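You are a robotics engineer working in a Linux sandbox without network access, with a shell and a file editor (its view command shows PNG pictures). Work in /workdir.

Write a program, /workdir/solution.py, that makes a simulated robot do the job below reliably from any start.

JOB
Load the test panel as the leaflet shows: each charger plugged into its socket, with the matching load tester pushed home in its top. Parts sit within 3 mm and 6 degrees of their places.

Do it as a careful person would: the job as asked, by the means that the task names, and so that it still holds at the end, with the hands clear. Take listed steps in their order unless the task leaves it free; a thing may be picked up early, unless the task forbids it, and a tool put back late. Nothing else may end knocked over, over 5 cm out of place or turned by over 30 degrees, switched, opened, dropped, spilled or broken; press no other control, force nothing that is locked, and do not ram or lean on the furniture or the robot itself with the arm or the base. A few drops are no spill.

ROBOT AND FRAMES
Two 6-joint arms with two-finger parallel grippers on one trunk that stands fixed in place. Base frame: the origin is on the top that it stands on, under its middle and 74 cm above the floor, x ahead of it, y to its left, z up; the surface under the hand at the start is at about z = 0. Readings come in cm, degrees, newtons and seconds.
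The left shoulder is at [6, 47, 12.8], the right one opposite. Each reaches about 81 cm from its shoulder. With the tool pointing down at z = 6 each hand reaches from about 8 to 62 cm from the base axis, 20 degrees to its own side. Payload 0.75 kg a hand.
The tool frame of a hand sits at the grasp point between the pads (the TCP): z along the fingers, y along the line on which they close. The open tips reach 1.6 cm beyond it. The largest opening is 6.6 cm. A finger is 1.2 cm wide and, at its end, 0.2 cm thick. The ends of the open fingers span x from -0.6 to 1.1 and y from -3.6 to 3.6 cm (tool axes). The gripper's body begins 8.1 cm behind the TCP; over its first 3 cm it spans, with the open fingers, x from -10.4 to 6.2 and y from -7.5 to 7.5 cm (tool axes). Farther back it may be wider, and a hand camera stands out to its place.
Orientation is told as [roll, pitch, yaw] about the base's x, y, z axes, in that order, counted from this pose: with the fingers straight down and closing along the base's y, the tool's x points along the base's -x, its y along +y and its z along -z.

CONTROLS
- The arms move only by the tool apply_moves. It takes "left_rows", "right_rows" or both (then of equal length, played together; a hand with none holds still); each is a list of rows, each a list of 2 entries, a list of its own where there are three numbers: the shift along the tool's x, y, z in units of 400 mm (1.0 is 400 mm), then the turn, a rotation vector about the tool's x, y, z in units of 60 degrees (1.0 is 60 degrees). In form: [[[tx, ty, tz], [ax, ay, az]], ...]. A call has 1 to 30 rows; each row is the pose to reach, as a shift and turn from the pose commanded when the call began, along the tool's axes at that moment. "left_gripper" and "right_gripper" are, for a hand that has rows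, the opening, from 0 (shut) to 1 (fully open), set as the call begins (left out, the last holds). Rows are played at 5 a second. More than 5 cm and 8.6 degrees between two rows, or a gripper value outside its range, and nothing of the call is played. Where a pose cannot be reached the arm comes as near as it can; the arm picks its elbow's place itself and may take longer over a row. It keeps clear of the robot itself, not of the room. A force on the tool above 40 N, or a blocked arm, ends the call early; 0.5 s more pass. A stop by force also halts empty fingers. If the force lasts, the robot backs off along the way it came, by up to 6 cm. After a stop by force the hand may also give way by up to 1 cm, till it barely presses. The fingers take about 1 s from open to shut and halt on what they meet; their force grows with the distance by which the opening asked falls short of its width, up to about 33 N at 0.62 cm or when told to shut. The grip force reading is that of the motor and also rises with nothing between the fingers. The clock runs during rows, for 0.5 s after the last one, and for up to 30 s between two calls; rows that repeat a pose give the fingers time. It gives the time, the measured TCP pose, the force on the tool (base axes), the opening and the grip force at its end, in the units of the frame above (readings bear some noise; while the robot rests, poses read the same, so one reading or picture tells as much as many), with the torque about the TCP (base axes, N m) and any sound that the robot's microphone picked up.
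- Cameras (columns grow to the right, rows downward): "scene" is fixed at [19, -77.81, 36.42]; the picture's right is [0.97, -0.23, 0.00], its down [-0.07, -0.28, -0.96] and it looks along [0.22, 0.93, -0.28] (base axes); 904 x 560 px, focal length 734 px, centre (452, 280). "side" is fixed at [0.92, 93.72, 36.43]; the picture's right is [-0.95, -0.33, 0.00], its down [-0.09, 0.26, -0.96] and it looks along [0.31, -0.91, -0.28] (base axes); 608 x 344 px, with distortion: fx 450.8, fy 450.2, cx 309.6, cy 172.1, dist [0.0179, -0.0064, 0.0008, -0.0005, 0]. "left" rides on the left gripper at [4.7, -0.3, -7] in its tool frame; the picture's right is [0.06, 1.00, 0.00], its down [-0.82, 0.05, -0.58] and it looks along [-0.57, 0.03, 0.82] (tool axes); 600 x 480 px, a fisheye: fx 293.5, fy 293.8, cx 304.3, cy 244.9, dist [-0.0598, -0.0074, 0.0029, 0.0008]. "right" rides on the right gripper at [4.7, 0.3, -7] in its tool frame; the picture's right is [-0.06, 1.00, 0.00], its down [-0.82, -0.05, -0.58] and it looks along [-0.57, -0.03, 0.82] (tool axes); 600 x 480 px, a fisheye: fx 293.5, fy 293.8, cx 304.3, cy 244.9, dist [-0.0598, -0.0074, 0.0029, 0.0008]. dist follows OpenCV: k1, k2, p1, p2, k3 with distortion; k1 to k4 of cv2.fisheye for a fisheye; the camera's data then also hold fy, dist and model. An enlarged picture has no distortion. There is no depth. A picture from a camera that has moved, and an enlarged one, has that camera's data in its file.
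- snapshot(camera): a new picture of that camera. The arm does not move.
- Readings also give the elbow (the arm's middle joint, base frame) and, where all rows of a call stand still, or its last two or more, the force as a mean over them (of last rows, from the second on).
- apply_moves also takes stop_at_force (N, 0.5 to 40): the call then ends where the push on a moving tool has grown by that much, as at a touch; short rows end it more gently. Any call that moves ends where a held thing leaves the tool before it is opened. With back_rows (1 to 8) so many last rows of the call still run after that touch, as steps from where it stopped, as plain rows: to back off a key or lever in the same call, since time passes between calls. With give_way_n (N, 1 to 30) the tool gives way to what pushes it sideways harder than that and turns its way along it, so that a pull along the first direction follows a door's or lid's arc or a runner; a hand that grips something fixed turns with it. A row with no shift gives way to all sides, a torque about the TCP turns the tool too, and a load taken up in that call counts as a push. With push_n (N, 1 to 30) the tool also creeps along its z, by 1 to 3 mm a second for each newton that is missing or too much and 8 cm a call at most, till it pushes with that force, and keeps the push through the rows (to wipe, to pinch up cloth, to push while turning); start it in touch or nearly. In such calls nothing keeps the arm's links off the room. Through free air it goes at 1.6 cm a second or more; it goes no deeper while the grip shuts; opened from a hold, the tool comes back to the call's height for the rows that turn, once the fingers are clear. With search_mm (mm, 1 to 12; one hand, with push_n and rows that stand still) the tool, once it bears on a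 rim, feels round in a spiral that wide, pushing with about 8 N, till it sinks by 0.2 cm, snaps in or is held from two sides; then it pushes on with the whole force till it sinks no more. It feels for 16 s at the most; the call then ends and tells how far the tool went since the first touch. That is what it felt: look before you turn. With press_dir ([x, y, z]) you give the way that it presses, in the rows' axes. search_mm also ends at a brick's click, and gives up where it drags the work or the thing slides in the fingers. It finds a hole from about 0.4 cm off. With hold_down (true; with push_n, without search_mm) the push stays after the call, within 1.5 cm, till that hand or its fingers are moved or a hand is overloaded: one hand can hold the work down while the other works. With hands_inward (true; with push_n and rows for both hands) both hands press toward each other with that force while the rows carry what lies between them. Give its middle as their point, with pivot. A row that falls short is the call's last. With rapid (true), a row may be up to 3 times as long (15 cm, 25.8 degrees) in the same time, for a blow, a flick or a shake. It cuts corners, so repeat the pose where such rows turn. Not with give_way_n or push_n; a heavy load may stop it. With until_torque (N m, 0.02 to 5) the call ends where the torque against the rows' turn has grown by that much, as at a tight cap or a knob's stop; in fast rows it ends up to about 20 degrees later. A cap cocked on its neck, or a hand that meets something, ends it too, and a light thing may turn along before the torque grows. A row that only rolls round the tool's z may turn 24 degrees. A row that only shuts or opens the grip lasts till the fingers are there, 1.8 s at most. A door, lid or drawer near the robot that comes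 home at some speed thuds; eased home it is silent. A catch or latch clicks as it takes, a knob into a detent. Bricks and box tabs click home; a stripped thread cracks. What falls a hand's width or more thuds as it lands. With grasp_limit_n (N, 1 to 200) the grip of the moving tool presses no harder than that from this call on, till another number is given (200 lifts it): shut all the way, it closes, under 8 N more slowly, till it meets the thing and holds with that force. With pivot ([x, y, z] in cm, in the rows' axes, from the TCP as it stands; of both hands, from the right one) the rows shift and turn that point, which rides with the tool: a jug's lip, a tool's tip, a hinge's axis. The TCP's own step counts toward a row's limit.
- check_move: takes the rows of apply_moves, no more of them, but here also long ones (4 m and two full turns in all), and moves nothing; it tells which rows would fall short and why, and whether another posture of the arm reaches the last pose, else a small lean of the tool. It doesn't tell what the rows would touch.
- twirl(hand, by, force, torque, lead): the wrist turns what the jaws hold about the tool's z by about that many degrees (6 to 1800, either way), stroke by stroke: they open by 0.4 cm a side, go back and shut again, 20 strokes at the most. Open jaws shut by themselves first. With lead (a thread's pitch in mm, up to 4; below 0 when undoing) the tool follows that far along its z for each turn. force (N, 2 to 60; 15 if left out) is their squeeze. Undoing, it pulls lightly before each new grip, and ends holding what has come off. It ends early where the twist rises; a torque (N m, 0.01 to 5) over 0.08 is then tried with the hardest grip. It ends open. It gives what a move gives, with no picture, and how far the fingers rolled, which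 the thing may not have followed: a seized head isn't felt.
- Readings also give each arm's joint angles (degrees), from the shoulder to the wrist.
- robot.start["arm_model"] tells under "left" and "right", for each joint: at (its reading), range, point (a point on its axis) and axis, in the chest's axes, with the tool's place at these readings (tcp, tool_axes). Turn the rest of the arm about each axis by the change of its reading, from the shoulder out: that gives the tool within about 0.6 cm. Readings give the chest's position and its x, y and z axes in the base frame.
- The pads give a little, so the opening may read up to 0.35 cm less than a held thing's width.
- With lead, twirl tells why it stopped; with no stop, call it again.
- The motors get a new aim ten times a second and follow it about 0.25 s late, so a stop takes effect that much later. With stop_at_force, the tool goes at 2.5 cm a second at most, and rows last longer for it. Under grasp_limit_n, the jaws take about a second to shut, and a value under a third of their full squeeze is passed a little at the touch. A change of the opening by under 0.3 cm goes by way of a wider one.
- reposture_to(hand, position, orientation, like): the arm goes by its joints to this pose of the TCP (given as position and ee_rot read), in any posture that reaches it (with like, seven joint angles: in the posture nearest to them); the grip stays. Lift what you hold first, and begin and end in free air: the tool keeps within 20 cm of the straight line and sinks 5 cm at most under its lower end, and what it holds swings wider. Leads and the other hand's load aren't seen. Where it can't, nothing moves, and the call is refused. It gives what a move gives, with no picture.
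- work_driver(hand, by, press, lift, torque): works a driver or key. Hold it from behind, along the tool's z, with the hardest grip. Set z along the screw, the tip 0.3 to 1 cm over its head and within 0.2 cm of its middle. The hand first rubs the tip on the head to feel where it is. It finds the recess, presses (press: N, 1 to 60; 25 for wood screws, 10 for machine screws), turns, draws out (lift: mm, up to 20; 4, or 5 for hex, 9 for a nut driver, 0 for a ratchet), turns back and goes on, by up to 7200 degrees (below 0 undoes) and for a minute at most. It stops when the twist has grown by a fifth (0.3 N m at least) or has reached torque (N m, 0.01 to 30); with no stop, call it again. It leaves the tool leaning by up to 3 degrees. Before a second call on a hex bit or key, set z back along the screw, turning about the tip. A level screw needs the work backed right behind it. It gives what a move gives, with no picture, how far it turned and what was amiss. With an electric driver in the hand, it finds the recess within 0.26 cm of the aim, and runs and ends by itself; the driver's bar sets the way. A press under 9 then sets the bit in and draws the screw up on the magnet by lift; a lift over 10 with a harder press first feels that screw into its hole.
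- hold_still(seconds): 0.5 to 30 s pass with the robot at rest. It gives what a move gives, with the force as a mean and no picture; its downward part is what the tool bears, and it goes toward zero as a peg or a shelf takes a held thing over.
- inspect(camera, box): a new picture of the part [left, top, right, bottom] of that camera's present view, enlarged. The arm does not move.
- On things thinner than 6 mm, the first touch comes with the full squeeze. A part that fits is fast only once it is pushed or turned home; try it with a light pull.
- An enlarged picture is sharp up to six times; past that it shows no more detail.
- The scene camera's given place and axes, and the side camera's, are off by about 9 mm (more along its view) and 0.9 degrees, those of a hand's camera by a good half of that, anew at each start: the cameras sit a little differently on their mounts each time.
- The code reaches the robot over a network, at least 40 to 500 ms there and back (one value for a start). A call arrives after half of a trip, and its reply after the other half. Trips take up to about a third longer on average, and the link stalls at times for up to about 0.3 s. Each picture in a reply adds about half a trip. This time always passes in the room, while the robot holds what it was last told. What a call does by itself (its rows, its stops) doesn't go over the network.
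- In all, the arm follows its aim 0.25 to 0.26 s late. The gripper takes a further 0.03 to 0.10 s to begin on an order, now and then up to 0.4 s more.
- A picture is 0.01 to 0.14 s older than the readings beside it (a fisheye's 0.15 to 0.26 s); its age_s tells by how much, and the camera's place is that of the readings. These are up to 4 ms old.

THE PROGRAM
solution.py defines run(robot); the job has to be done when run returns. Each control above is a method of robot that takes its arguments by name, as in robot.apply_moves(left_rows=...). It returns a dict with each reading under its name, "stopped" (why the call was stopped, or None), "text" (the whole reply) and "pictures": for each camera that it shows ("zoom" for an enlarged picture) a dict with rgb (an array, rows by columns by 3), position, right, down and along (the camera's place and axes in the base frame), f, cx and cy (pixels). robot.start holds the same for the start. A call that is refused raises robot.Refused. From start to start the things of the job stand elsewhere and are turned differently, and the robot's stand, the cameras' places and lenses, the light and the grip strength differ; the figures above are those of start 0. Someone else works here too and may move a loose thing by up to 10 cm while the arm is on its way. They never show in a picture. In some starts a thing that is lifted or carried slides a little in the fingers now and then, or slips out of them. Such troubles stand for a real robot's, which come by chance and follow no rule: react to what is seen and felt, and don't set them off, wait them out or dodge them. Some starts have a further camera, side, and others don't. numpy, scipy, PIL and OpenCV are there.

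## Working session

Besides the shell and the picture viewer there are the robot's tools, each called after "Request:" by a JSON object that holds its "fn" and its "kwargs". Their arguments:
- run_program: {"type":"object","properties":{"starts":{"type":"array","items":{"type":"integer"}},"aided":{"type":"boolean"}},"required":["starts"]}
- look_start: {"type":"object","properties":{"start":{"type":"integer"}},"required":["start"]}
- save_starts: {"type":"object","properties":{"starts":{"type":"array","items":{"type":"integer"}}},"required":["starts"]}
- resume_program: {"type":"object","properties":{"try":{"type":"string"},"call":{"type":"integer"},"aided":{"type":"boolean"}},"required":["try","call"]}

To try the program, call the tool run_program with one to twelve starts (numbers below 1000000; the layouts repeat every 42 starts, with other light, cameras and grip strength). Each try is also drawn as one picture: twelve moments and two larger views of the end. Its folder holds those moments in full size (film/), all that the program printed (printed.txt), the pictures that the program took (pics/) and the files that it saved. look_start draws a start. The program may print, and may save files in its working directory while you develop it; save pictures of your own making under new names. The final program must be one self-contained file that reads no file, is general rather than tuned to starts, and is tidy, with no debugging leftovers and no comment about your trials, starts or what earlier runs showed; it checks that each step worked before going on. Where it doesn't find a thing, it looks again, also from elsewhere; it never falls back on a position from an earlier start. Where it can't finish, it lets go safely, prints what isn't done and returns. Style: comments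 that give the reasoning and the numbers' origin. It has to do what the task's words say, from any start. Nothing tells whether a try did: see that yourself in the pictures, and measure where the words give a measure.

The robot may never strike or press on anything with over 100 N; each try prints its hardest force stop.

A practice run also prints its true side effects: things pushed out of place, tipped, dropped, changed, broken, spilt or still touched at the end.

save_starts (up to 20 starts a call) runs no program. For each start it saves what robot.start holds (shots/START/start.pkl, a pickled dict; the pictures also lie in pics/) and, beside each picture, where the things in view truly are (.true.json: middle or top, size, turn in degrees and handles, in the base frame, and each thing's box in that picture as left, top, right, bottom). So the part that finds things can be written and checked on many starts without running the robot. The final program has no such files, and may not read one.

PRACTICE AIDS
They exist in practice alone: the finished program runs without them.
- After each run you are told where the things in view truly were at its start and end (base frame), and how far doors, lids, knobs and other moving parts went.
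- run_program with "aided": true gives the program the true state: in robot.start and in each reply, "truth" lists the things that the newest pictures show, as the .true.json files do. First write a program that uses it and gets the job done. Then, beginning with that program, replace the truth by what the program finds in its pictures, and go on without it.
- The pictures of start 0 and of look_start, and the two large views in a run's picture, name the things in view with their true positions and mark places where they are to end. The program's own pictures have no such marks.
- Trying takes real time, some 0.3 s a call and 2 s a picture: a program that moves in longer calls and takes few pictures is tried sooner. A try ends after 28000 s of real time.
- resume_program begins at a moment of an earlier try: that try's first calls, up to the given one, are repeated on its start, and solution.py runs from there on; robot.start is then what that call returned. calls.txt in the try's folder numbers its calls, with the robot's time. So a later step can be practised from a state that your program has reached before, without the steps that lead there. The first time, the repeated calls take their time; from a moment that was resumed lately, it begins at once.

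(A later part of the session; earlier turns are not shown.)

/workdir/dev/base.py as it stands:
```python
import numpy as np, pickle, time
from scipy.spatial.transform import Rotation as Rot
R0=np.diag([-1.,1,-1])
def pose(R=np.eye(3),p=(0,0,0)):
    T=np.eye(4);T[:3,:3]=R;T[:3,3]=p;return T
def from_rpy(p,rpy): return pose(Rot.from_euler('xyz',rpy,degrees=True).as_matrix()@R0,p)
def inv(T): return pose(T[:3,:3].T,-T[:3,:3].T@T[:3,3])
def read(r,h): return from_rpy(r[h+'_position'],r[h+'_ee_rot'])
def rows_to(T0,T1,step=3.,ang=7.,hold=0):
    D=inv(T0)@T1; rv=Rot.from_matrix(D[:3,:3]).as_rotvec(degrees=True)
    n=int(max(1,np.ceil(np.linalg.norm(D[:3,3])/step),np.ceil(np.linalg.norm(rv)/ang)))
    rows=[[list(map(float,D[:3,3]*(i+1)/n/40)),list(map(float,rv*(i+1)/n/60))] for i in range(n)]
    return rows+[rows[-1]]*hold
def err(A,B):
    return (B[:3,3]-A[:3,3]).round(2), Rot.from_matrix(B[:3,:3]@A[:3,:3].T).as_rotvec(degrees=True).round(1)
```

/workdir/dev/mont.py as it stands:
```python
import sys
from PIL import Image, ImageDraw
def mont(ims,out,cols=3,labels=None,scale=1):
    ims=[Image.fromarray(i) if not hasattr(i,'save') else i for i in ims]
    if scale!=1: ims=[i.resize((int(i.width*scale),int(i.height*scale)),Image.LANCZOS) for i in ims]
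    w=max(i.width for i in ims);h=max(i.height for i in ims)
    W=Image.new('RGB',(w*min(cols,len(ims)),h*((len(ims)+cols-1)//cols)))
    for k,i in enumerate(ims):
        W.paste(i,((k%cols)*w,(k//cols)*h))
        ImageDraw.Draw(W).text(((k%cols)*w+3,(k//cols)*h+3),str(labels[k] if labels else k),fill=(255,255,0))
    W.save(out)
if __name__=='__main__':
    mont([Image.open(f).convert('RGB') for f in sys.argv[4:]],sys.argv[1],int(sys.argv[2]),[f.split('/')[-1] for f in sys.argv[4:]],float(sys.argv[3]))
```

View /workdir/pics/m0.png

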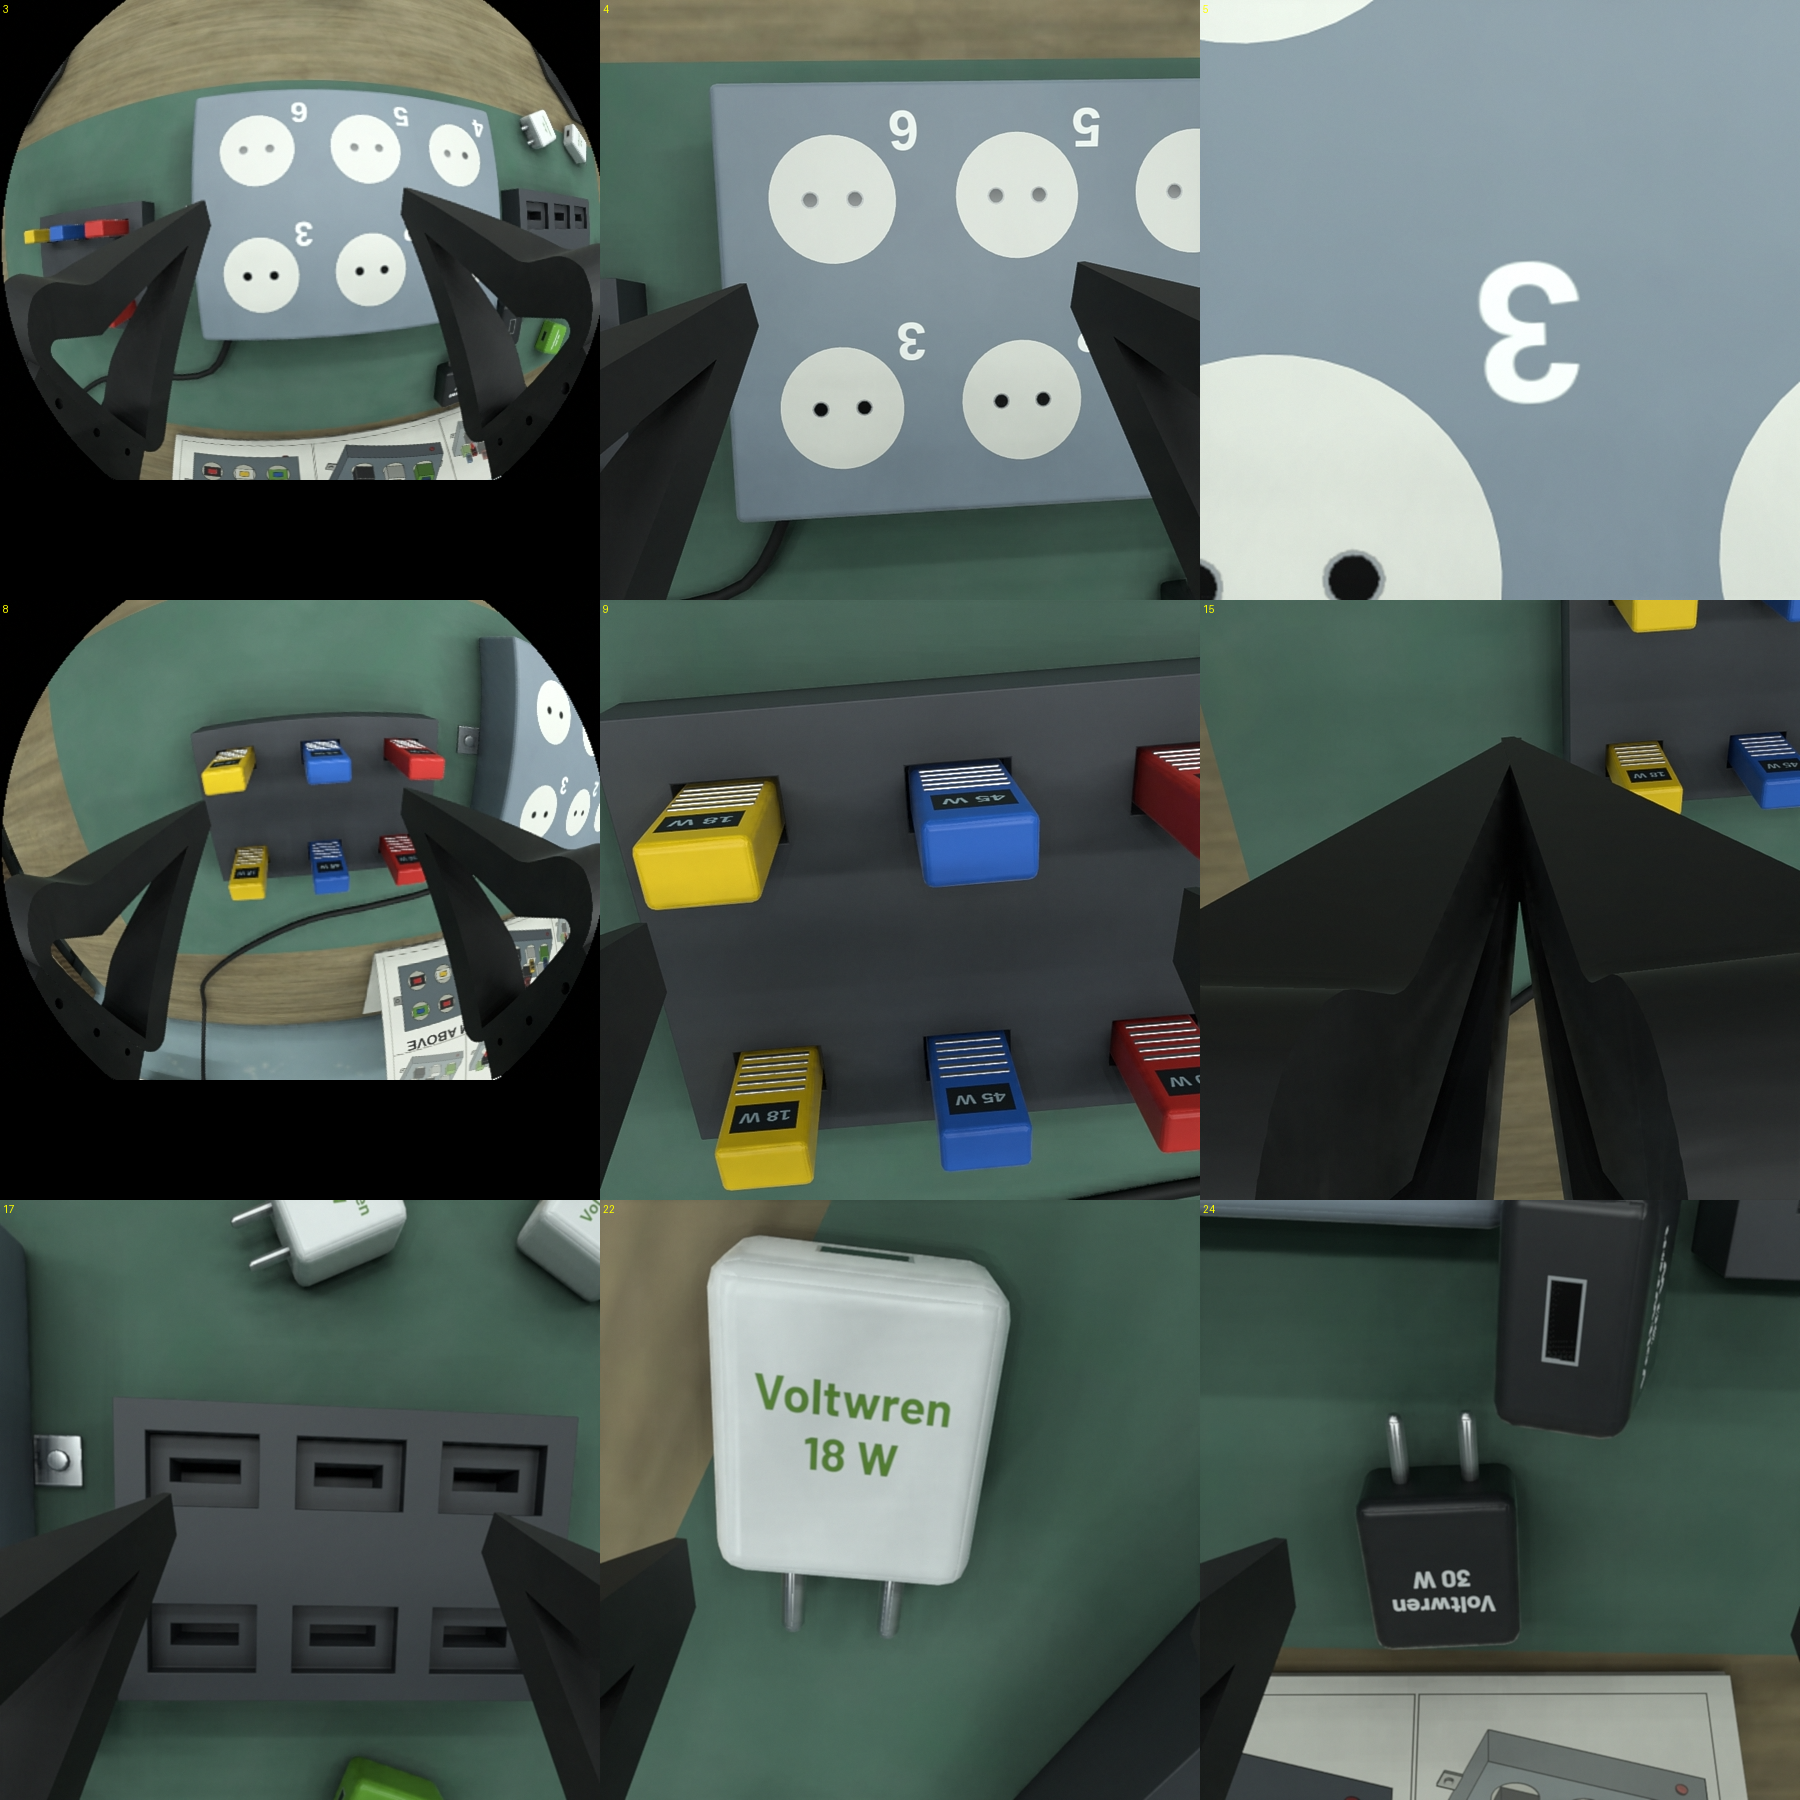

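```bash
cd /workdir; cat > dev/cam.py <<'E'
import numpy as np, cv2
from base import *
class Pic:
    def __init__(s,d):
        s.rgb=d['rgb']; s.img=s.rgb.astype(np.float32); s.h,s.w=s.rgb.shape[:2]
        R=np.array([d['right'],d['down'],d['along']],float).T
        u,_,vt=np.linalg.svd(R); s.T=pose(u@vt,d['position']); s.T0=s.T.copy()
        s.f=np.array([d['f'],d.get('fy',d['f'])]); s.c=np.array([d['cx'],d['cy']]); s.model=d.get('model'); s.k=d.get('dist')
    def pc(s,Q):
        if s.model=='fisheye':
            r=np.hypot(Q[...,0],Q[...,1])+1e-9; t=np.arctan2(r,Q[...,2]); t2=t*t; k=s.k
            m=Q[...,:2]*(t*(1+t2*(k[0]+t2*(k[1]+t2*(k[2]+t2*k[3]))))/r)[...,None]
        else:
            m=Q[...,:2]/np.maximum(Q[...,2:],1e-3)
        return m*s.f+s.c+OFF
    def project(s,P,T=None):
        T=s.T if T is None else T
        return s.pc((np.asarray(P)-T[:3,3])@T[:3,:3])
    def rays(s,uv):
        m=(np.asarray(uv,float)-s.c-OFF)/s.f
        if s.model=='fisheye':
            r=np.hypot(m[...,0],m[...,1])+1e-9; t=r.copy(); k=s.k
            for _ in range(8):
                t2=t*t; t=r/(1+t2*(k[0]+t2*(k[1]+t2*(k[2]+t2*k[3]))))
            d=np.concatenate([m*(np.sin(t)/r)[...,None],np.cos(t)[...,None]],-1)
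        else:
            d=np.concatenate([m,np.ones_like(m[...,:1])],-1); d/=np.linalg.norm(d,axis=-1,keepdims=True)
        return d@s.T[:3,:3].T
    def at_z(s,uv,z):
        d=s.rays(uv); return s.T[:3,3]+d*((z-s.T[2,3])/d[...,2])[...,None]
    def sample(s,uv):
        sh=uv.shape[:-1]; u=uv.reshape(sh[0],-1,2).astype(np.float32)
        return cv2.remap(s.img,u[...,0],u[...,1],cv2.INTER_LINEAR).reshape(sh+(3,))
    def ortho(s,x0,x1,y0,y1,z,res=20):
        X,Y=np.meshgrid(np.arange(x1,x0,-1/res),np.arange(y1,y0,-1/res),indexing='ij')
        return s.sample(s.project(np.stack([X,Y,0*X+z],-1))).astype(np.uint8)
OFF=np.array([0.,0.])
def twist(x): return pose(Rot.from_rotvec(x[3:6]).as_matrix(),x[:3])
E
cat > dev/t1.py <<'E'
import sys,pickle; sys.path.insert(0,'dev')
from cam import *
from mont import *
L=pickle.load(open('runs/007_start0/log.pkl','rb'))
ims=[]
for i in [1,3,6,7,10,12,18,19]:
    p=Pic(L[i][2]); im=p.ortho(24,50,-16,16,4.4,12)
    for x in range(25,50,5): cv2.line(im,(0,(50-x)*12),(400,(50-x)*12),(255,0,0),1)
    for y in range(-15,16,5): cv2.line(im,((16-y)*12,0),((16-y)*12,400),(255,0,0),1)
    ims.append(im)
mont(ims,'pics/m0.png',4)
E
python3 dev/t1.py
```

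```text
(no output)
```

View /workdir/pics/m0.png

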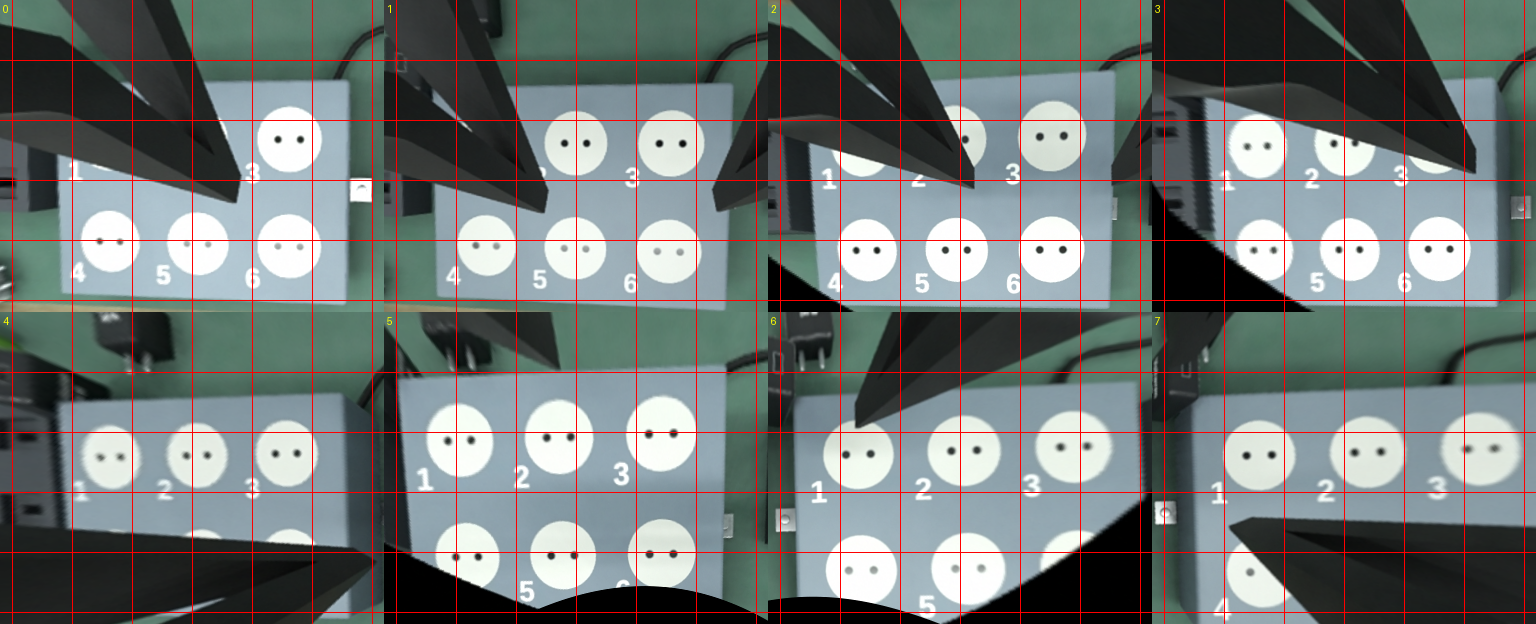

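```bash
cd /workdir; cat > dev/t2.py <<'E'
import sys,pickle; sys.path.insert(0,'dev')
from cam import *
import cam
from mont import *
from scipy.optimize import least_squares
L=pickle.load(open('runs/007_start0/log.pkl','rb'))
def discs(p):
    # white blobs with their sub-pixel outlines and holes
    g=p.img[...,0]
    m=(p.rgb.min(2)>185).astype(np.uint8)
    cs,hi=cv2.findContours(m,cv2.RETR_CCOMP,cv2.CHAIN_APPROX_NONE)
    out=[]
    for k,c in enumerate(cs):
        if hi[0][k][3]!=-1 or len(c)<40: continue
        e=cv2.fitEllipse(c); a=np.pi*e[1][0]*e[1][1]/4
        if abs(cv2.contourArea(c)/a-1)>0.015: continue
        W=p.at_z(c[:,0].astype(float),4.4); 
        if not 3.5<np.ptp(W[:,1])<7.5 or abs(W[:,1].mean())>14 or not 28<W[:,0].mean()<46: continue
        holes=[cs[j] for j in range(len(cs)) if hi[0][j][3]==k and len(cs[j])>6]
        if len(holes)!=2: continue
        pts=c[::3,0].astype(float); n=pts-np.array(e[0]); n/=np.linalg.norm(n,axis=1)[:,None]
        s=np.arange(-4,4.01,.25); pr=p.sample(pts[:,None]+s[None,:,None]*n[:,None])[...,0]
        gr=np.maximum(-np.diff(pr,axis=1),0)**2; sm=(s[1:]+s[:-1])/2
        pts=pts+n*((gr*sm).sum(1)/gr.sum(1))[:,None]
        hs=[]
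        for h in holes:
            mk=np.zeros(m.shape,np.uint8); cv2.drawContours(mk,[h],0,1,-1); mk=cv2.dilate(mk,np.ones((3,3)))>0
            yy,xx=np.nonzero(mk); w=np.maximum(g[mk].max()-g[mk],0); hs.append([(xx*w).sum()/w.sum(),(yy*w).sum()/w.sum()])
        hs=np.array(hs); Wh=p.at_z(hs,4.4); hs=hs[np.argsort(Wh[:,1])]
        out.append((np.sign(W[:,0].mean()-37),np.round(W[:,1].mean()/8),pts,hs))
    return out
P=[(i,Pic(L[i][2])) for i in [1,2,3,4,6,7,10,11,12,13,18,19]]
D=[discs(p) for i,p in P]
keep=[k for k in range(len(P)) if len(D[k])>=3]; P=[P[k] for k in keep]; D=[D[k] for k in keep]
print([(i,len(d)) for (i,p),d in zip(P,D)])
def res(x):
    px,py,r=x[:3]; out=[]
    for k,((i,p),d) in enumerate(zip(P,D)):
        p.T=p.T0@twist(x[3+6*k:9+6*k])
        for a,b,pts,hs in d:
            c=np.array([37+a*px/2,b*py,4.4]); W=p.at_z(pts,4.4)
            out.append((np.linalg.norm(W-c,axis=1)-r)*10/np.sqrt(len(pts)/20))
            out.append((p.at_z(hs,4.4)-c-[[0,-.95,0],[0,.95,0]])[:,:2].ravel()*10)
    return np.concatenate(out)
s=least_squares(res,np.r_[9.3,8,2.7,np.zeros(6*len(P))],loss='soft_l1',f_scale=.2)
print(s.x[:3],np.std(s.fun))
for k,(i,p) in enumerate(P): print(i,L[i][0],err(p.T0,p.T0@twist(s.x[3+6*k:9+6*k])),L[i][1][L[i][0]+'_joint angles'])
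E
python3 dev/t2.py
```

```text
[(1, 4), (2, 3), (3, 5), (4, 4), (6, 4), (7, 4), (10, 3), (12, 5), (18, 5), (19, 3)]
[8.94389548 7.94506233 2.68937   ] 0.218902514472753
1 right (array([ 4.02, -1.55, -0.4 ]), array([4. , 2.1, 0.6])) [41.2, 38.4, 0.0, 41.8, 22.6, 120.8, 49.1]
2 right (array([ 4.05, -1.59, -0.32]), array([4. , 2.3, 0.5])) [41.2, 38.4, 0.0, 41.8, 22.6, 120.8, 49.1]
3 right (array([ 4.26, -1.56,  0.01]), array([3.9, 2.4, 0.9])) [47.9, 57.3, 0.0, 13.9, 26.9, 125.2, 60.2]
4 right (array([ 4.25, -1.57, -0.08]), array([3.8, 2.5, 0.9])) [47.9, 57.3, 0.0, 13.9, 26.9, 125.2, 60.2]
6 right (array([ 4.07, -1.17, -0.17]), array([3. , 2.9, 0. ])) [56.8, 27.8, 0.0, 71.0, 0.2, 82.7, 56.6]
7 right (array([ 4.  , -1.08, -0.32]), array([ 3.1,  2.6, -0.1])) [48.1, 9.3, 0.0, 93.2, 0.2, 78.5, 47.9]
10 right (array([ 3.84, -0.88, -0.67]), array([ 2.6,  1.9, -0.1])) [41.8, 1.9, 0.0, 99.9, 0.3, 77.5, -17.9]
12 right (array([ 3.94, -1.27, -0.38]), array([ 1.7,  3.5, -0.1])) [70.0, 13.4, 0.0, 89.9, -30.6, 68.7, 80.0]
18 left (array([ 3.53, -1.46, -1.19]), array([ 2.2, -1.2, -1.2])) [47.5, 18.9, 0.0, 79.5, 0.2, 83.4, 47.6]
19 left (array([ 3.67, -0.79, -0.91]), array([ 2.4, -0.8, -1.2])) [46.1, 16.4, 0.0, 83.0, -0.1, 81.9, -23.7]
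```

```bash
cd /workdir; cat > dev/kin.py <<'E'
from base import *
def rz(a): c,s=np.cos(a),np.sin(a); return np.array([[c,-s,0],[s,c,0],[0,0,1]])
def ry(a): c,s=np.cos(a),np.sin(a); return np.array([[c,0,s],[0,1,0],[-s,0,c]])
def rx(a): c,s=np.cos(a),np.sin(a); return np.array([[1,0,0],[0,c,-s],[0,s,c]])
class Chain:
    def __init__(s,start,h):
        m=start['arm_model'][h]; k=[0,1,3,4,5,6]; o=np.array(start['chest position'])
        s.at=np.array(m['at'])[k]; s.pt=np.array(m['point'])[k]+o; s.ax=np.array(m['axis'])[k]; s.ax/=np.linalg.norm(s.ax,axis=1)[:,None]
        s.T=pose(np.array(m['tool_axes']).T,np.array(m['tcp'])+o); s.lim=np.array(m['range'])[k]
    def fk(s,q):
        T=np.eye(4)
        for a,p,d in zip(s.ax,s.pt,np.radians(q-s.at)):
            R=Rot.from_rotvec(a*d).as_matrix(); T=T@pose(R,p-R@p)
        return T@s.T
SH={'left':np.array([6,47,12.82]),'right':np.array([6,-47,12.82])}; SG={'left':-1,'right':1}
RT=np.array([[0,0,1.],[0,1,0],[-1,0,0]])@np.diag([-1,-1,1.])
RT=ry(-np.pi/2)@R0
def fk(h,q):
    q=np.radians(q); g=SG[h]
    R=rz(g*q[0])@ry(q[1]); e=SH[h]+R@[6,0,30]; R=R@ry(q[2]-np.pi/2); w=e+R@[30,0,0]
    R=R@rx(g*q[3])@ry(q[4])@rx(g*q[5])@RT
    return pose(R,w+20*R[:,2])
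def ik(h,T):
    g=SG[h]; w=T[:3,3]-20*T[:3,2]-SH[h]; a=np.arctan2(w[1],w[0]); r=np.hypot(w[0],w[1]); d=np.hypot(r,w[2]); U=np.hypot(6,30)
    if d>U+30-.01: return None
    b=np.arccos((U*U+d*d-900)/(2*U*d)); c=np.arccos((U*U+900-d*d)/(60*U)); k=np.arctan2(6,30)
    q1=np.arctan2(r,w[2])-b-k; q2=np.pi-c+k
    M=(rz(a)@ry(q1+q2-np.pi/2)).T@T[:3,:3]@RT.T
    return np.degrees([g*a,q1,q2,g*np.arctan2(M[1,0],-M[2,0]),np.arccos(M[0,0]),g*np.arctan2(M[0,1],M[0,2])])
def joints(r,h): return np.array(r[h+'_joint angles'])[[0,1,3,4,5,6]]
def joint_rows(h,T0,T1):
    q0,q1=ik(h,T0),ik(h,T1)
    for n in range(1,200):
        Ts=[fk(h,q0+(q1-q0)*i/n) for i in range(n+1)]
        if all(np.linalg.norm(err(a,b)[0])<4 and np.linalg.norm(err(a,b)[1])<8 for a,b in zip(Ts,Ts[1:])): return Ts[1:]
def row(T0,T):
    D=inv(T0)@T; return [list(map(float,D[:3,3]/40)),list(map(float,Rot.from_matrix(D[:3,:3]).as_rotvec(degrees=True)/60))]
if __name__=='__main__':
    d=pickle.load(open('shots/0/start.pkl','rb')); rng=np.random.default_rng(0)
    for h in SH:
        c=Chain(d,h)
        for i in range(3):
            q=np.array([40,10,80,0,70,0])+rng.normal(0,30,6); print(err(c.fk(q),fk(h,q)),np.abs(ik(h,fk(h,q))-q).max().round(3))
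    for h,r,_,_ in pickle.load(open('runs/007_start0/log.pkl','rb'))[::5]: print(err(read(r,h),fk(h,joints(r,h))))
E
python3 dev/kin.py
```

```text
(array([ 0.02, -0.04, -0.03]), array([ 0.,  0., -0.])) 0.0
(array([ 0.  , -0.04, -0.05]), array([ 0.1, -0. , -0. ])) 0.0
(array([ 0.04,  0.03, -0.01]), array([0. , 0.1, 0. ])) 0.0
(array([ 0.01,  0.04, -0.06]), array([-0. ,  0. ,  0.1])) 0.0
(array([ 0.03,  0.05, -0.03]), array([-0.1, -0. ,  0. ])) 0.0
(array([ 0.04,  0.01, -0.03]), array([-0. ,  0. ,  0.1])) 0.0
(array([ 0.05, -0.05, -0.01]), array([-0. ,  0. , -0.1]))
(array([-0.02,  0.03, -0.02]), array([-0. ,  0.1,  0.1]))
(array([-0.  ,  0.05,  0.  ]), array([-0.1, -0. ,  0.1]))
(array([ 0.06, -0.  ,  0.03]), array([ 0., -0.,  0.]))
(array([ 0.04, -0.  , -0.  ]), array([ 0.1, -0. , -0.1]))
```

```bash
cd /workdir; cat > solution.py <<'E'
import sys,time; sys.path.insert(0,'/workdir/dev')
from kin import *
def run(robot):
    r=robot.start; log=[]; t0=time.time()
    cmd={h:read(r,h) for h in ('left','right')}
    def go(h,T,**k):
        Ts=joint_rows(h,cmd[h],T)+[T,T]
        while Ts:
            a,Ts=Ts[:30],Ts[30:]
            r=robot.apply_moves(**{h+'_rows':[row(cmd[h],t) for t in a]},**k); cmd[h]=a[-1]
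        e=err(T,read(r,h))
        if np.linalg.norm(e[0])>2.5 or r['stopped']: print(h,e,r['stopped'],r['text'][:300])
        return r
    def snap(h,r,tag,boxes=()):
        s=robot.snapshot(camera=h); log.append((h,r,s['pictures'][h],s['truth'],tag))
        for b in boxes:
            s=robot.inspect(camera=h,box=b); log.append((h,r,s['pictures']['zoom'],None,tag))
    park={'left':from_rpy([25,45,28],[0,0,0]),'right':from_rpy([25,-45,28],[0,0,0])}
    rng=np.random.default_rng(1)
    for h in park: go(h,park[h])
    for h in park:
        n=0
        while n<22:
            p=np.array([rng.uniform(20,42),-SG[h]*rng.uniform(-8,24),rng.uniform(17,30)])
            T=from_rpy(p,[rng.uniform(-45,45),rng.uniform(-45,45),rng.uniform(-180,180)])
            q=ik(h,T)
            if q is None or q[2]<25 or q[1]>62 or not 25<q[4]<115 or abs(q[5])>160 or abs(q[3])>100: continue
            c=(T@[4.7,0,-7,1])[:3]; a=T[:3,:3]@[-.57,0,.82]; dn=T[:3,:3]@[-.82,0,-.58]
            v=np.array([33,0,4.4])-c; v/=np.linalg.norm(v)
            if v@a<.85 or v@dn>-.1: continue
            r=go(h,T); snap(h,r,'kin'); n+=1
        go(h,park[h])
    for h,y in (('right',-8),('left',8)):
        T=from_rpy([46,y,20],[0,-20,0])
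        r=go(h,from_rpy([35,y*2,24],[0,0,0]))
        for g in (1,.66,.4,.2,0):
            r=go(h,T,**{h+'_gripper':g}); r=robot.hold_still(seconds=1); snap(h,r,'finger',[[180,140,420,380]])
        r=go(h,from_rpy([35,y*2,24],[0,0,0]),**{h+'_gripper':1})
        go(h,park[h])
    # the right gripper as the left camera sees it
    Tl=pose(np.array([[0,0,1],[1,0,0],[0,-1,0]]).T*[1,-1,1],[30,18,22]); Tl[:3,:3]=Tl[:3,:3]@ry(np.radians(20))
    print(np.linalg.det(Tl[:3,:3]),ik('left',Tl))
    go('left',Tl)
    for yaw in (0,45,90,180):
        r=go('right',from_rpy([28,-8,14],[0,0,yaw])); snap('left',r,'body',[[130,30,470,370]])
    pickle.dump(log,open('log.pkl','wb')); print('wall',time.time()-t0)
E
```

```text
(no output)
```

Request:
{"fn": "run_program", "kwargs": {"starts": [0,8,14], "aided": true}}

```text
start 0: the program ran to its end; ended at 292 s after 156 calls; force stops 0; side effects: none; picture: runs/008_start0/film.png
truly, at the start (base frame, cm): white fast charger middle [22.2, 26.7, 1.4], turned -155.0 degrees; yellow load tester middle [40.6, -30.8, 3.8], turned -90.0 degrees; black fast charger middle [50.6, 12.4, 1.4], turned 94.0 degrees; red load tester middle [40.6, -20.2, 3.8], turned -90.0 degrees; green fast charger middle [50.8, 32.0, 1.4], turned -20.0 degrees; blue load tester middle [40.6, -25.5, 3.8], turned -90.0 degrees; green fast charger middle [40.3, 48.0, 1.4], turned 68.0 degrees; blue load tester middle [33.4, -25.5, 3.8], turned -90.0 degrees; white fast charger middle [22.1, 40.2, 1.4], turned -31.0 degrees; yellow load tester middle [33.4, -30.8, 3.8], turned -90.0 degrees; black fast charger middle [43.7, 16.0, 3.3], turned 179.0 degrees; red load tester middle [33.4, -20.2, 3.8], turned -90.0 degrees;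 leaflet middle [66.6, 1.6, 13.3], turned -89.0 degrees
truly, at the end (base frame, cm): white fast charger middle [22.2, 26.7, 1.4], turned -155.0 degrees; yellow load tester middle [40.6, -30.8, 3.8], turned -90.0 degrees; black fast charger middle [50.6, 12.4, 1.4], turned 94.0 degrees; red load tester middle [40.6, -20.2, 3.8], turned -90.0 degrees; green fast charger middle [50.8, 32.0, 1.4], turned -20.0 degrees; blue load tester middle [40.6, -25.5, 3.8], turned -90.0 degrees; green fast charger middle [40.3, 48.0, 1.4], turned 68.0 degrees; blue load tester middle [33.4, -25.5, 3.8], turned -90.0 degrees; white fast charger middle [22.1, 40.2, 1.4], turned -31.0 degrees; yellow load tester middle [33.4, -30.8, 3.8], turned -90.0 degrees; black fast charger middle [43.7, 16.0, 3.3], turned 179.0 degrees; red load tester middle [33.4, -20.2, 3.8], turned -90.0 degrees; leaflet middle [66.6, 1.6, 13.3], turned -89.0 degrees
1.0 [ 23.0379218   10.33361725 140.11543621 119.46663124  96.67060283
  27.19087414]
wall 232.32390356063843

start 8: the program ran to its end; ended at 325 s after 156 calls; force stops 0; side effects: none; picture: runs/008_start8/film.png
truly, at the start (base frame, cm): white fast charger middle [13.8, 14.7, 1.4], turned 158.0 degrees; yellow load tester middle [40.6, -30.8, 3.8], turned -90.0 degrees; black fast charger middle [12.8, 31.7, 1.4], turned 65.0 degrees; red load tester middle [40.6, -20.2, 3.8], turned -90.0 degrees; green fast charger middle [51.3, -0.7, 1.4], turned -21.0 degrees; blue load tester middle [40.6, -25.5, 3.8], turned -90.0 degrees; green fast charger middle [50.2, 27.3, 1.4], turned 76.0 degrees; blue load tester middle [33.4, -25.5, 3.8], turned -90.0 degrees; white fast charger middle [50.4, 11.9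, 1.4], turned 61.0 degrees; yellow load tester middle [33.4, -30.8, 3.8], turned -90.0 degrees; black fast charger middle [21.3, 20.3, 1.4], turned -130.0 degrees; red load tester middle [33.4, -20.2, 3.8], turned -90.0 degrees; leaflet middle [66.8, 0.3, 13.3], turned -90.0 degrees
truly, at the end (base frame, cm): white fast charger middle [13.8, 14.7, 1.4], turned 158.0 degrees; yellow load tester middle [40.6, -30.8, 3.8], turned -90.0 degrees; black fast charger middle [12.8, 31.7, 1.4], turned 65.0 degrees; red load tester middle [40.6, -20.2, 3.8], turned -90.0 degrees; green fast charger middle [51.3, -0.7, 1.4], turned -21.0 degrees; blue load tester middle [40.6, -25.5, 3.8], turned -90.0 degrees; green fast charger middle [50.2, 27.3, 1.4], turned 76.0 degrees; blue load tester middle [33.4, -25.5, 3.8], turned -90.0 degrees; white fast charger middle [50.4, 11.9, 1.4], turned 61.0 degrees; yellow load tester middle [33.4, -30.8, 3.8], turned -90.0 degrees; black fast charger middle [21.3, 20.3, 1.4], turned -130.0 degrees; red load tester middle [33.4, -20.2, 3.8], turned -90.0 degrees; leaflet middle [66.8, 0.3, 13.3], turned -90.0 degrees
1.0 [ 23.0379218   10.33361725 140.11543621 119.46663124  96.67060283
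  27.19087414]
wall 255.52775645256042

start 14: the program ran to its end; ended at 306 s after 156 calls; force stops 0; side effects: none; picture: runs/008_start14/film.png
truly, at the start (base frame, cm): white fast charger middle [20.0, 33.6, 1.4], turned -55.0 degrees; yellow load tester middle [40.6, -30.8, 3.8], turned -90.0 degrees; black fast charger middle [19.1, 17.7, 1.4], turned 86.0 degrees; red load tester middle [40.6, -20.2, 3.8], turned -90.0 degrees; green fast charger middle [47.9, 11.9, 1.4], turned -119.0 degrees; blue load tester middle [40.6, -25.5, 3.8], turned -90.0 degrees; green fast charger middle [49.4, 2.5, 1.4], turned 66.0 degrees; blue load tester middle [33.4, -25.5, 3.8], turned -90.0 degrees; white fast charger middle [46.3, 21.0, 1.4], turned 6.0 degrees; yellow load tester middle [33.4, -30.8, 3.8], turned -90.0 degrees; black fast charger middle [55.9, 27.9, 1.4], turned -41.0 degrees; red load tester middle [33.4, -20.2, 3.8], turned -90.0 degrees; leaflet middle [66.2, 0.4, 13.3], turned -87.0 degrees
truly, at the end (base frame, cm): white fast charger middle [20.0, 33.6, 1.4], turned -55.0 degrees; yellow load tester middle [40.6, -30.8, 3.8], turned -90.0 degrees; black fast charger middle [19.1, 17.7, 1.4], turned 86.0 degrees; red load tester middle [40.6, -20.2, 3.8], turned -90.0 degrees; green fast charger middle [47.9, 11.9, 1.4], turned -119.0 degrees; blue load tester middle [40.6, -25.5, 3.8], turned -90.0 degrees; green fast charger middle [49.4, 2.5, 1.4], turned 66.0 degrees; blue load tester middle [33.4, -25.5, 3.8], turned -90.0 degrees; white fast charger middle [46.3, 21.0, 1.4], turned 6.0 degrees; yellow load tester middle [33.4, -30.8, 3.8], turned -90.0 degrees; black fast charger middle [55.9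, 27.9, 1.4], turned -41.0 degrees; red load tester middle [33.4, -20.2, 3.8], turned -90.0 degrees; leaflet middle [66.2, 0.4, 13.3], turned -87.0 degrees
1.0 [ 23.0379218   10.33361725 140.11543621 119.46663124  96.67060283
  27.19087414]
wall 236.99149131774902
```

```bash
ls /workdir/runs
```

```text
002_start1
005_start1
006_start0
007_start0
008_start0
008_start14
008_start8
```

```bash
cd /workdir; python3 - <<'E'
import sys,pickle; sys.path.insert(0,'dev')
from mont import *
L=pickle.load(open('runs/008_start8/log.pkl','rb'))
print([(i,l[0][0],l[4],l[1][l[0]+'_finger_gap']) for i,l in enumerate(L) if l[4]=='finger'][::2])
ids=[44,48,52,65,69,71]
mont([L[i][2]['rgb'] for i in ids],'pics/m0.png',3,ids)
E
```

```text
[(44, 'r', 'finger', 6.61), (46, 'r', 'finger', 4.42), (48, 'r', 'finger', 2.6), (50, 'r', 'finger', 1.3), (52, 'r', 'finger', 0.0), (54, 'l', 'finger', 6.59), (56, 'l', 'finger', 4.42), (58, 'l', 'finger', 2.6), (60, 'l', 'finger', 1.3), (62, 'l', 'finger', 0.01)]
```

View /workdir/pics/m0.png

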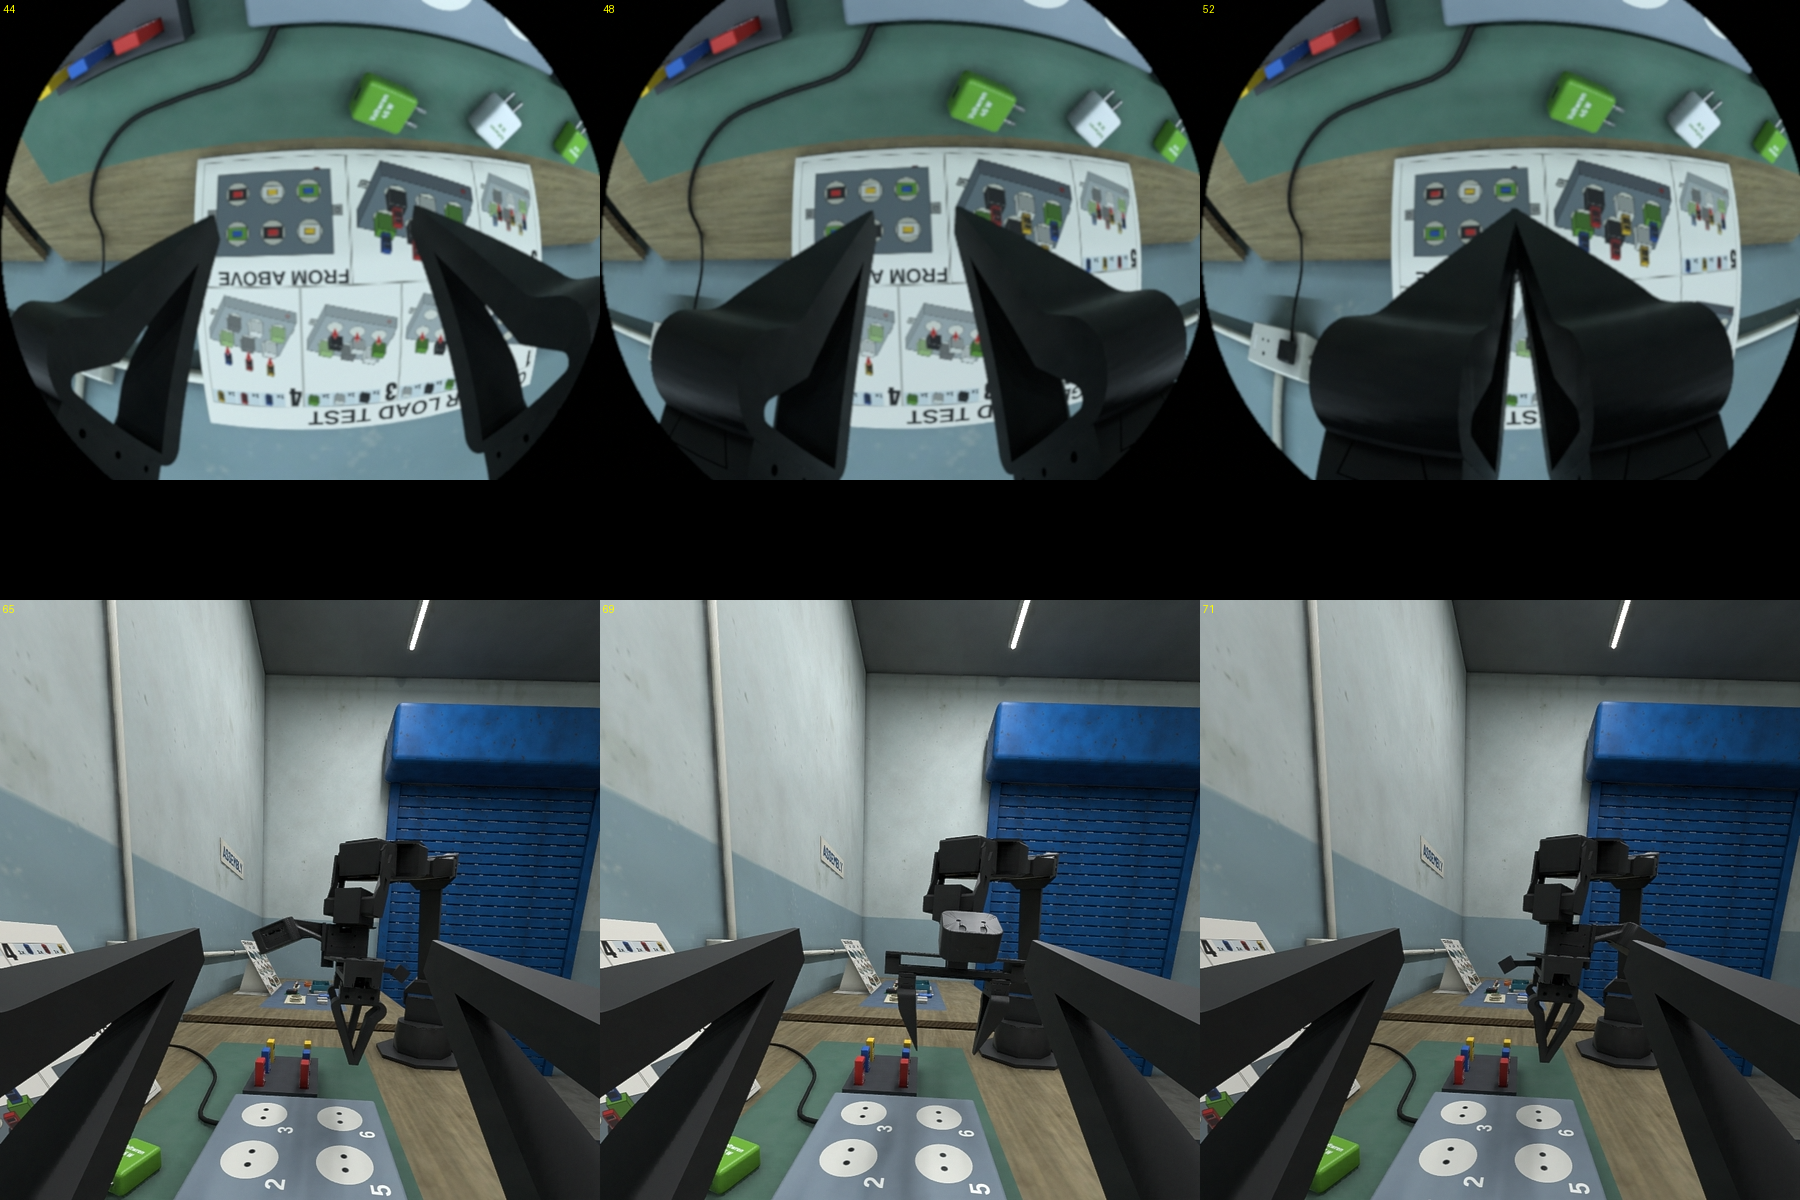

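```bash
cd /workdir; cat > dev/t3.py <<'E'
import sys,pickle; sys.path.insert(0,'dev')
from cam import *
from mont import *
L=pickle.load(open('runs/008_start8/log.pkl','rb'))
ims=[]
for i,ax in ((65,0),(71,0),(69,1)):
    p=Pic(L[i][2]); T=read(L[i][1],'right'); res=18
    Z,X=np.meshgrid(np.arange(-26,5,1/res),np.arange(-14,14,1/res),indexing='ij')
    Q=np.zeros(Z.shape+(3,)); Q[...,ax]=X; Q[...,2]=Z
    im=(255*(p.sample(p.project(Q@T[:3,:3].T+T[:3,3]))/255)**.6).astype(np.uint8)
    for z in range(-26,5,2): cv2.line(im,(0,(z+26)*res),(600,(z+26)*res),(255,0,0) if z%10==0 else (255,200,0),1)
    for x in range(-14,14,2): cv2.line(im,((x+14)*res,0),((x+14)*res,600),(255,0,0) if x%10==0 else (255,200,0),1)
    ims.append(im)
for i in (45,47,49):
    im=(255*(L[i][2]['rgb']/255)**.55).astype(np.uint8)[20:578,50:554].copy(); ims.append(im)
mont(ims,'pics/m0.png',3)
E
python3 dev/t3.py
```

```text
(no output)
```

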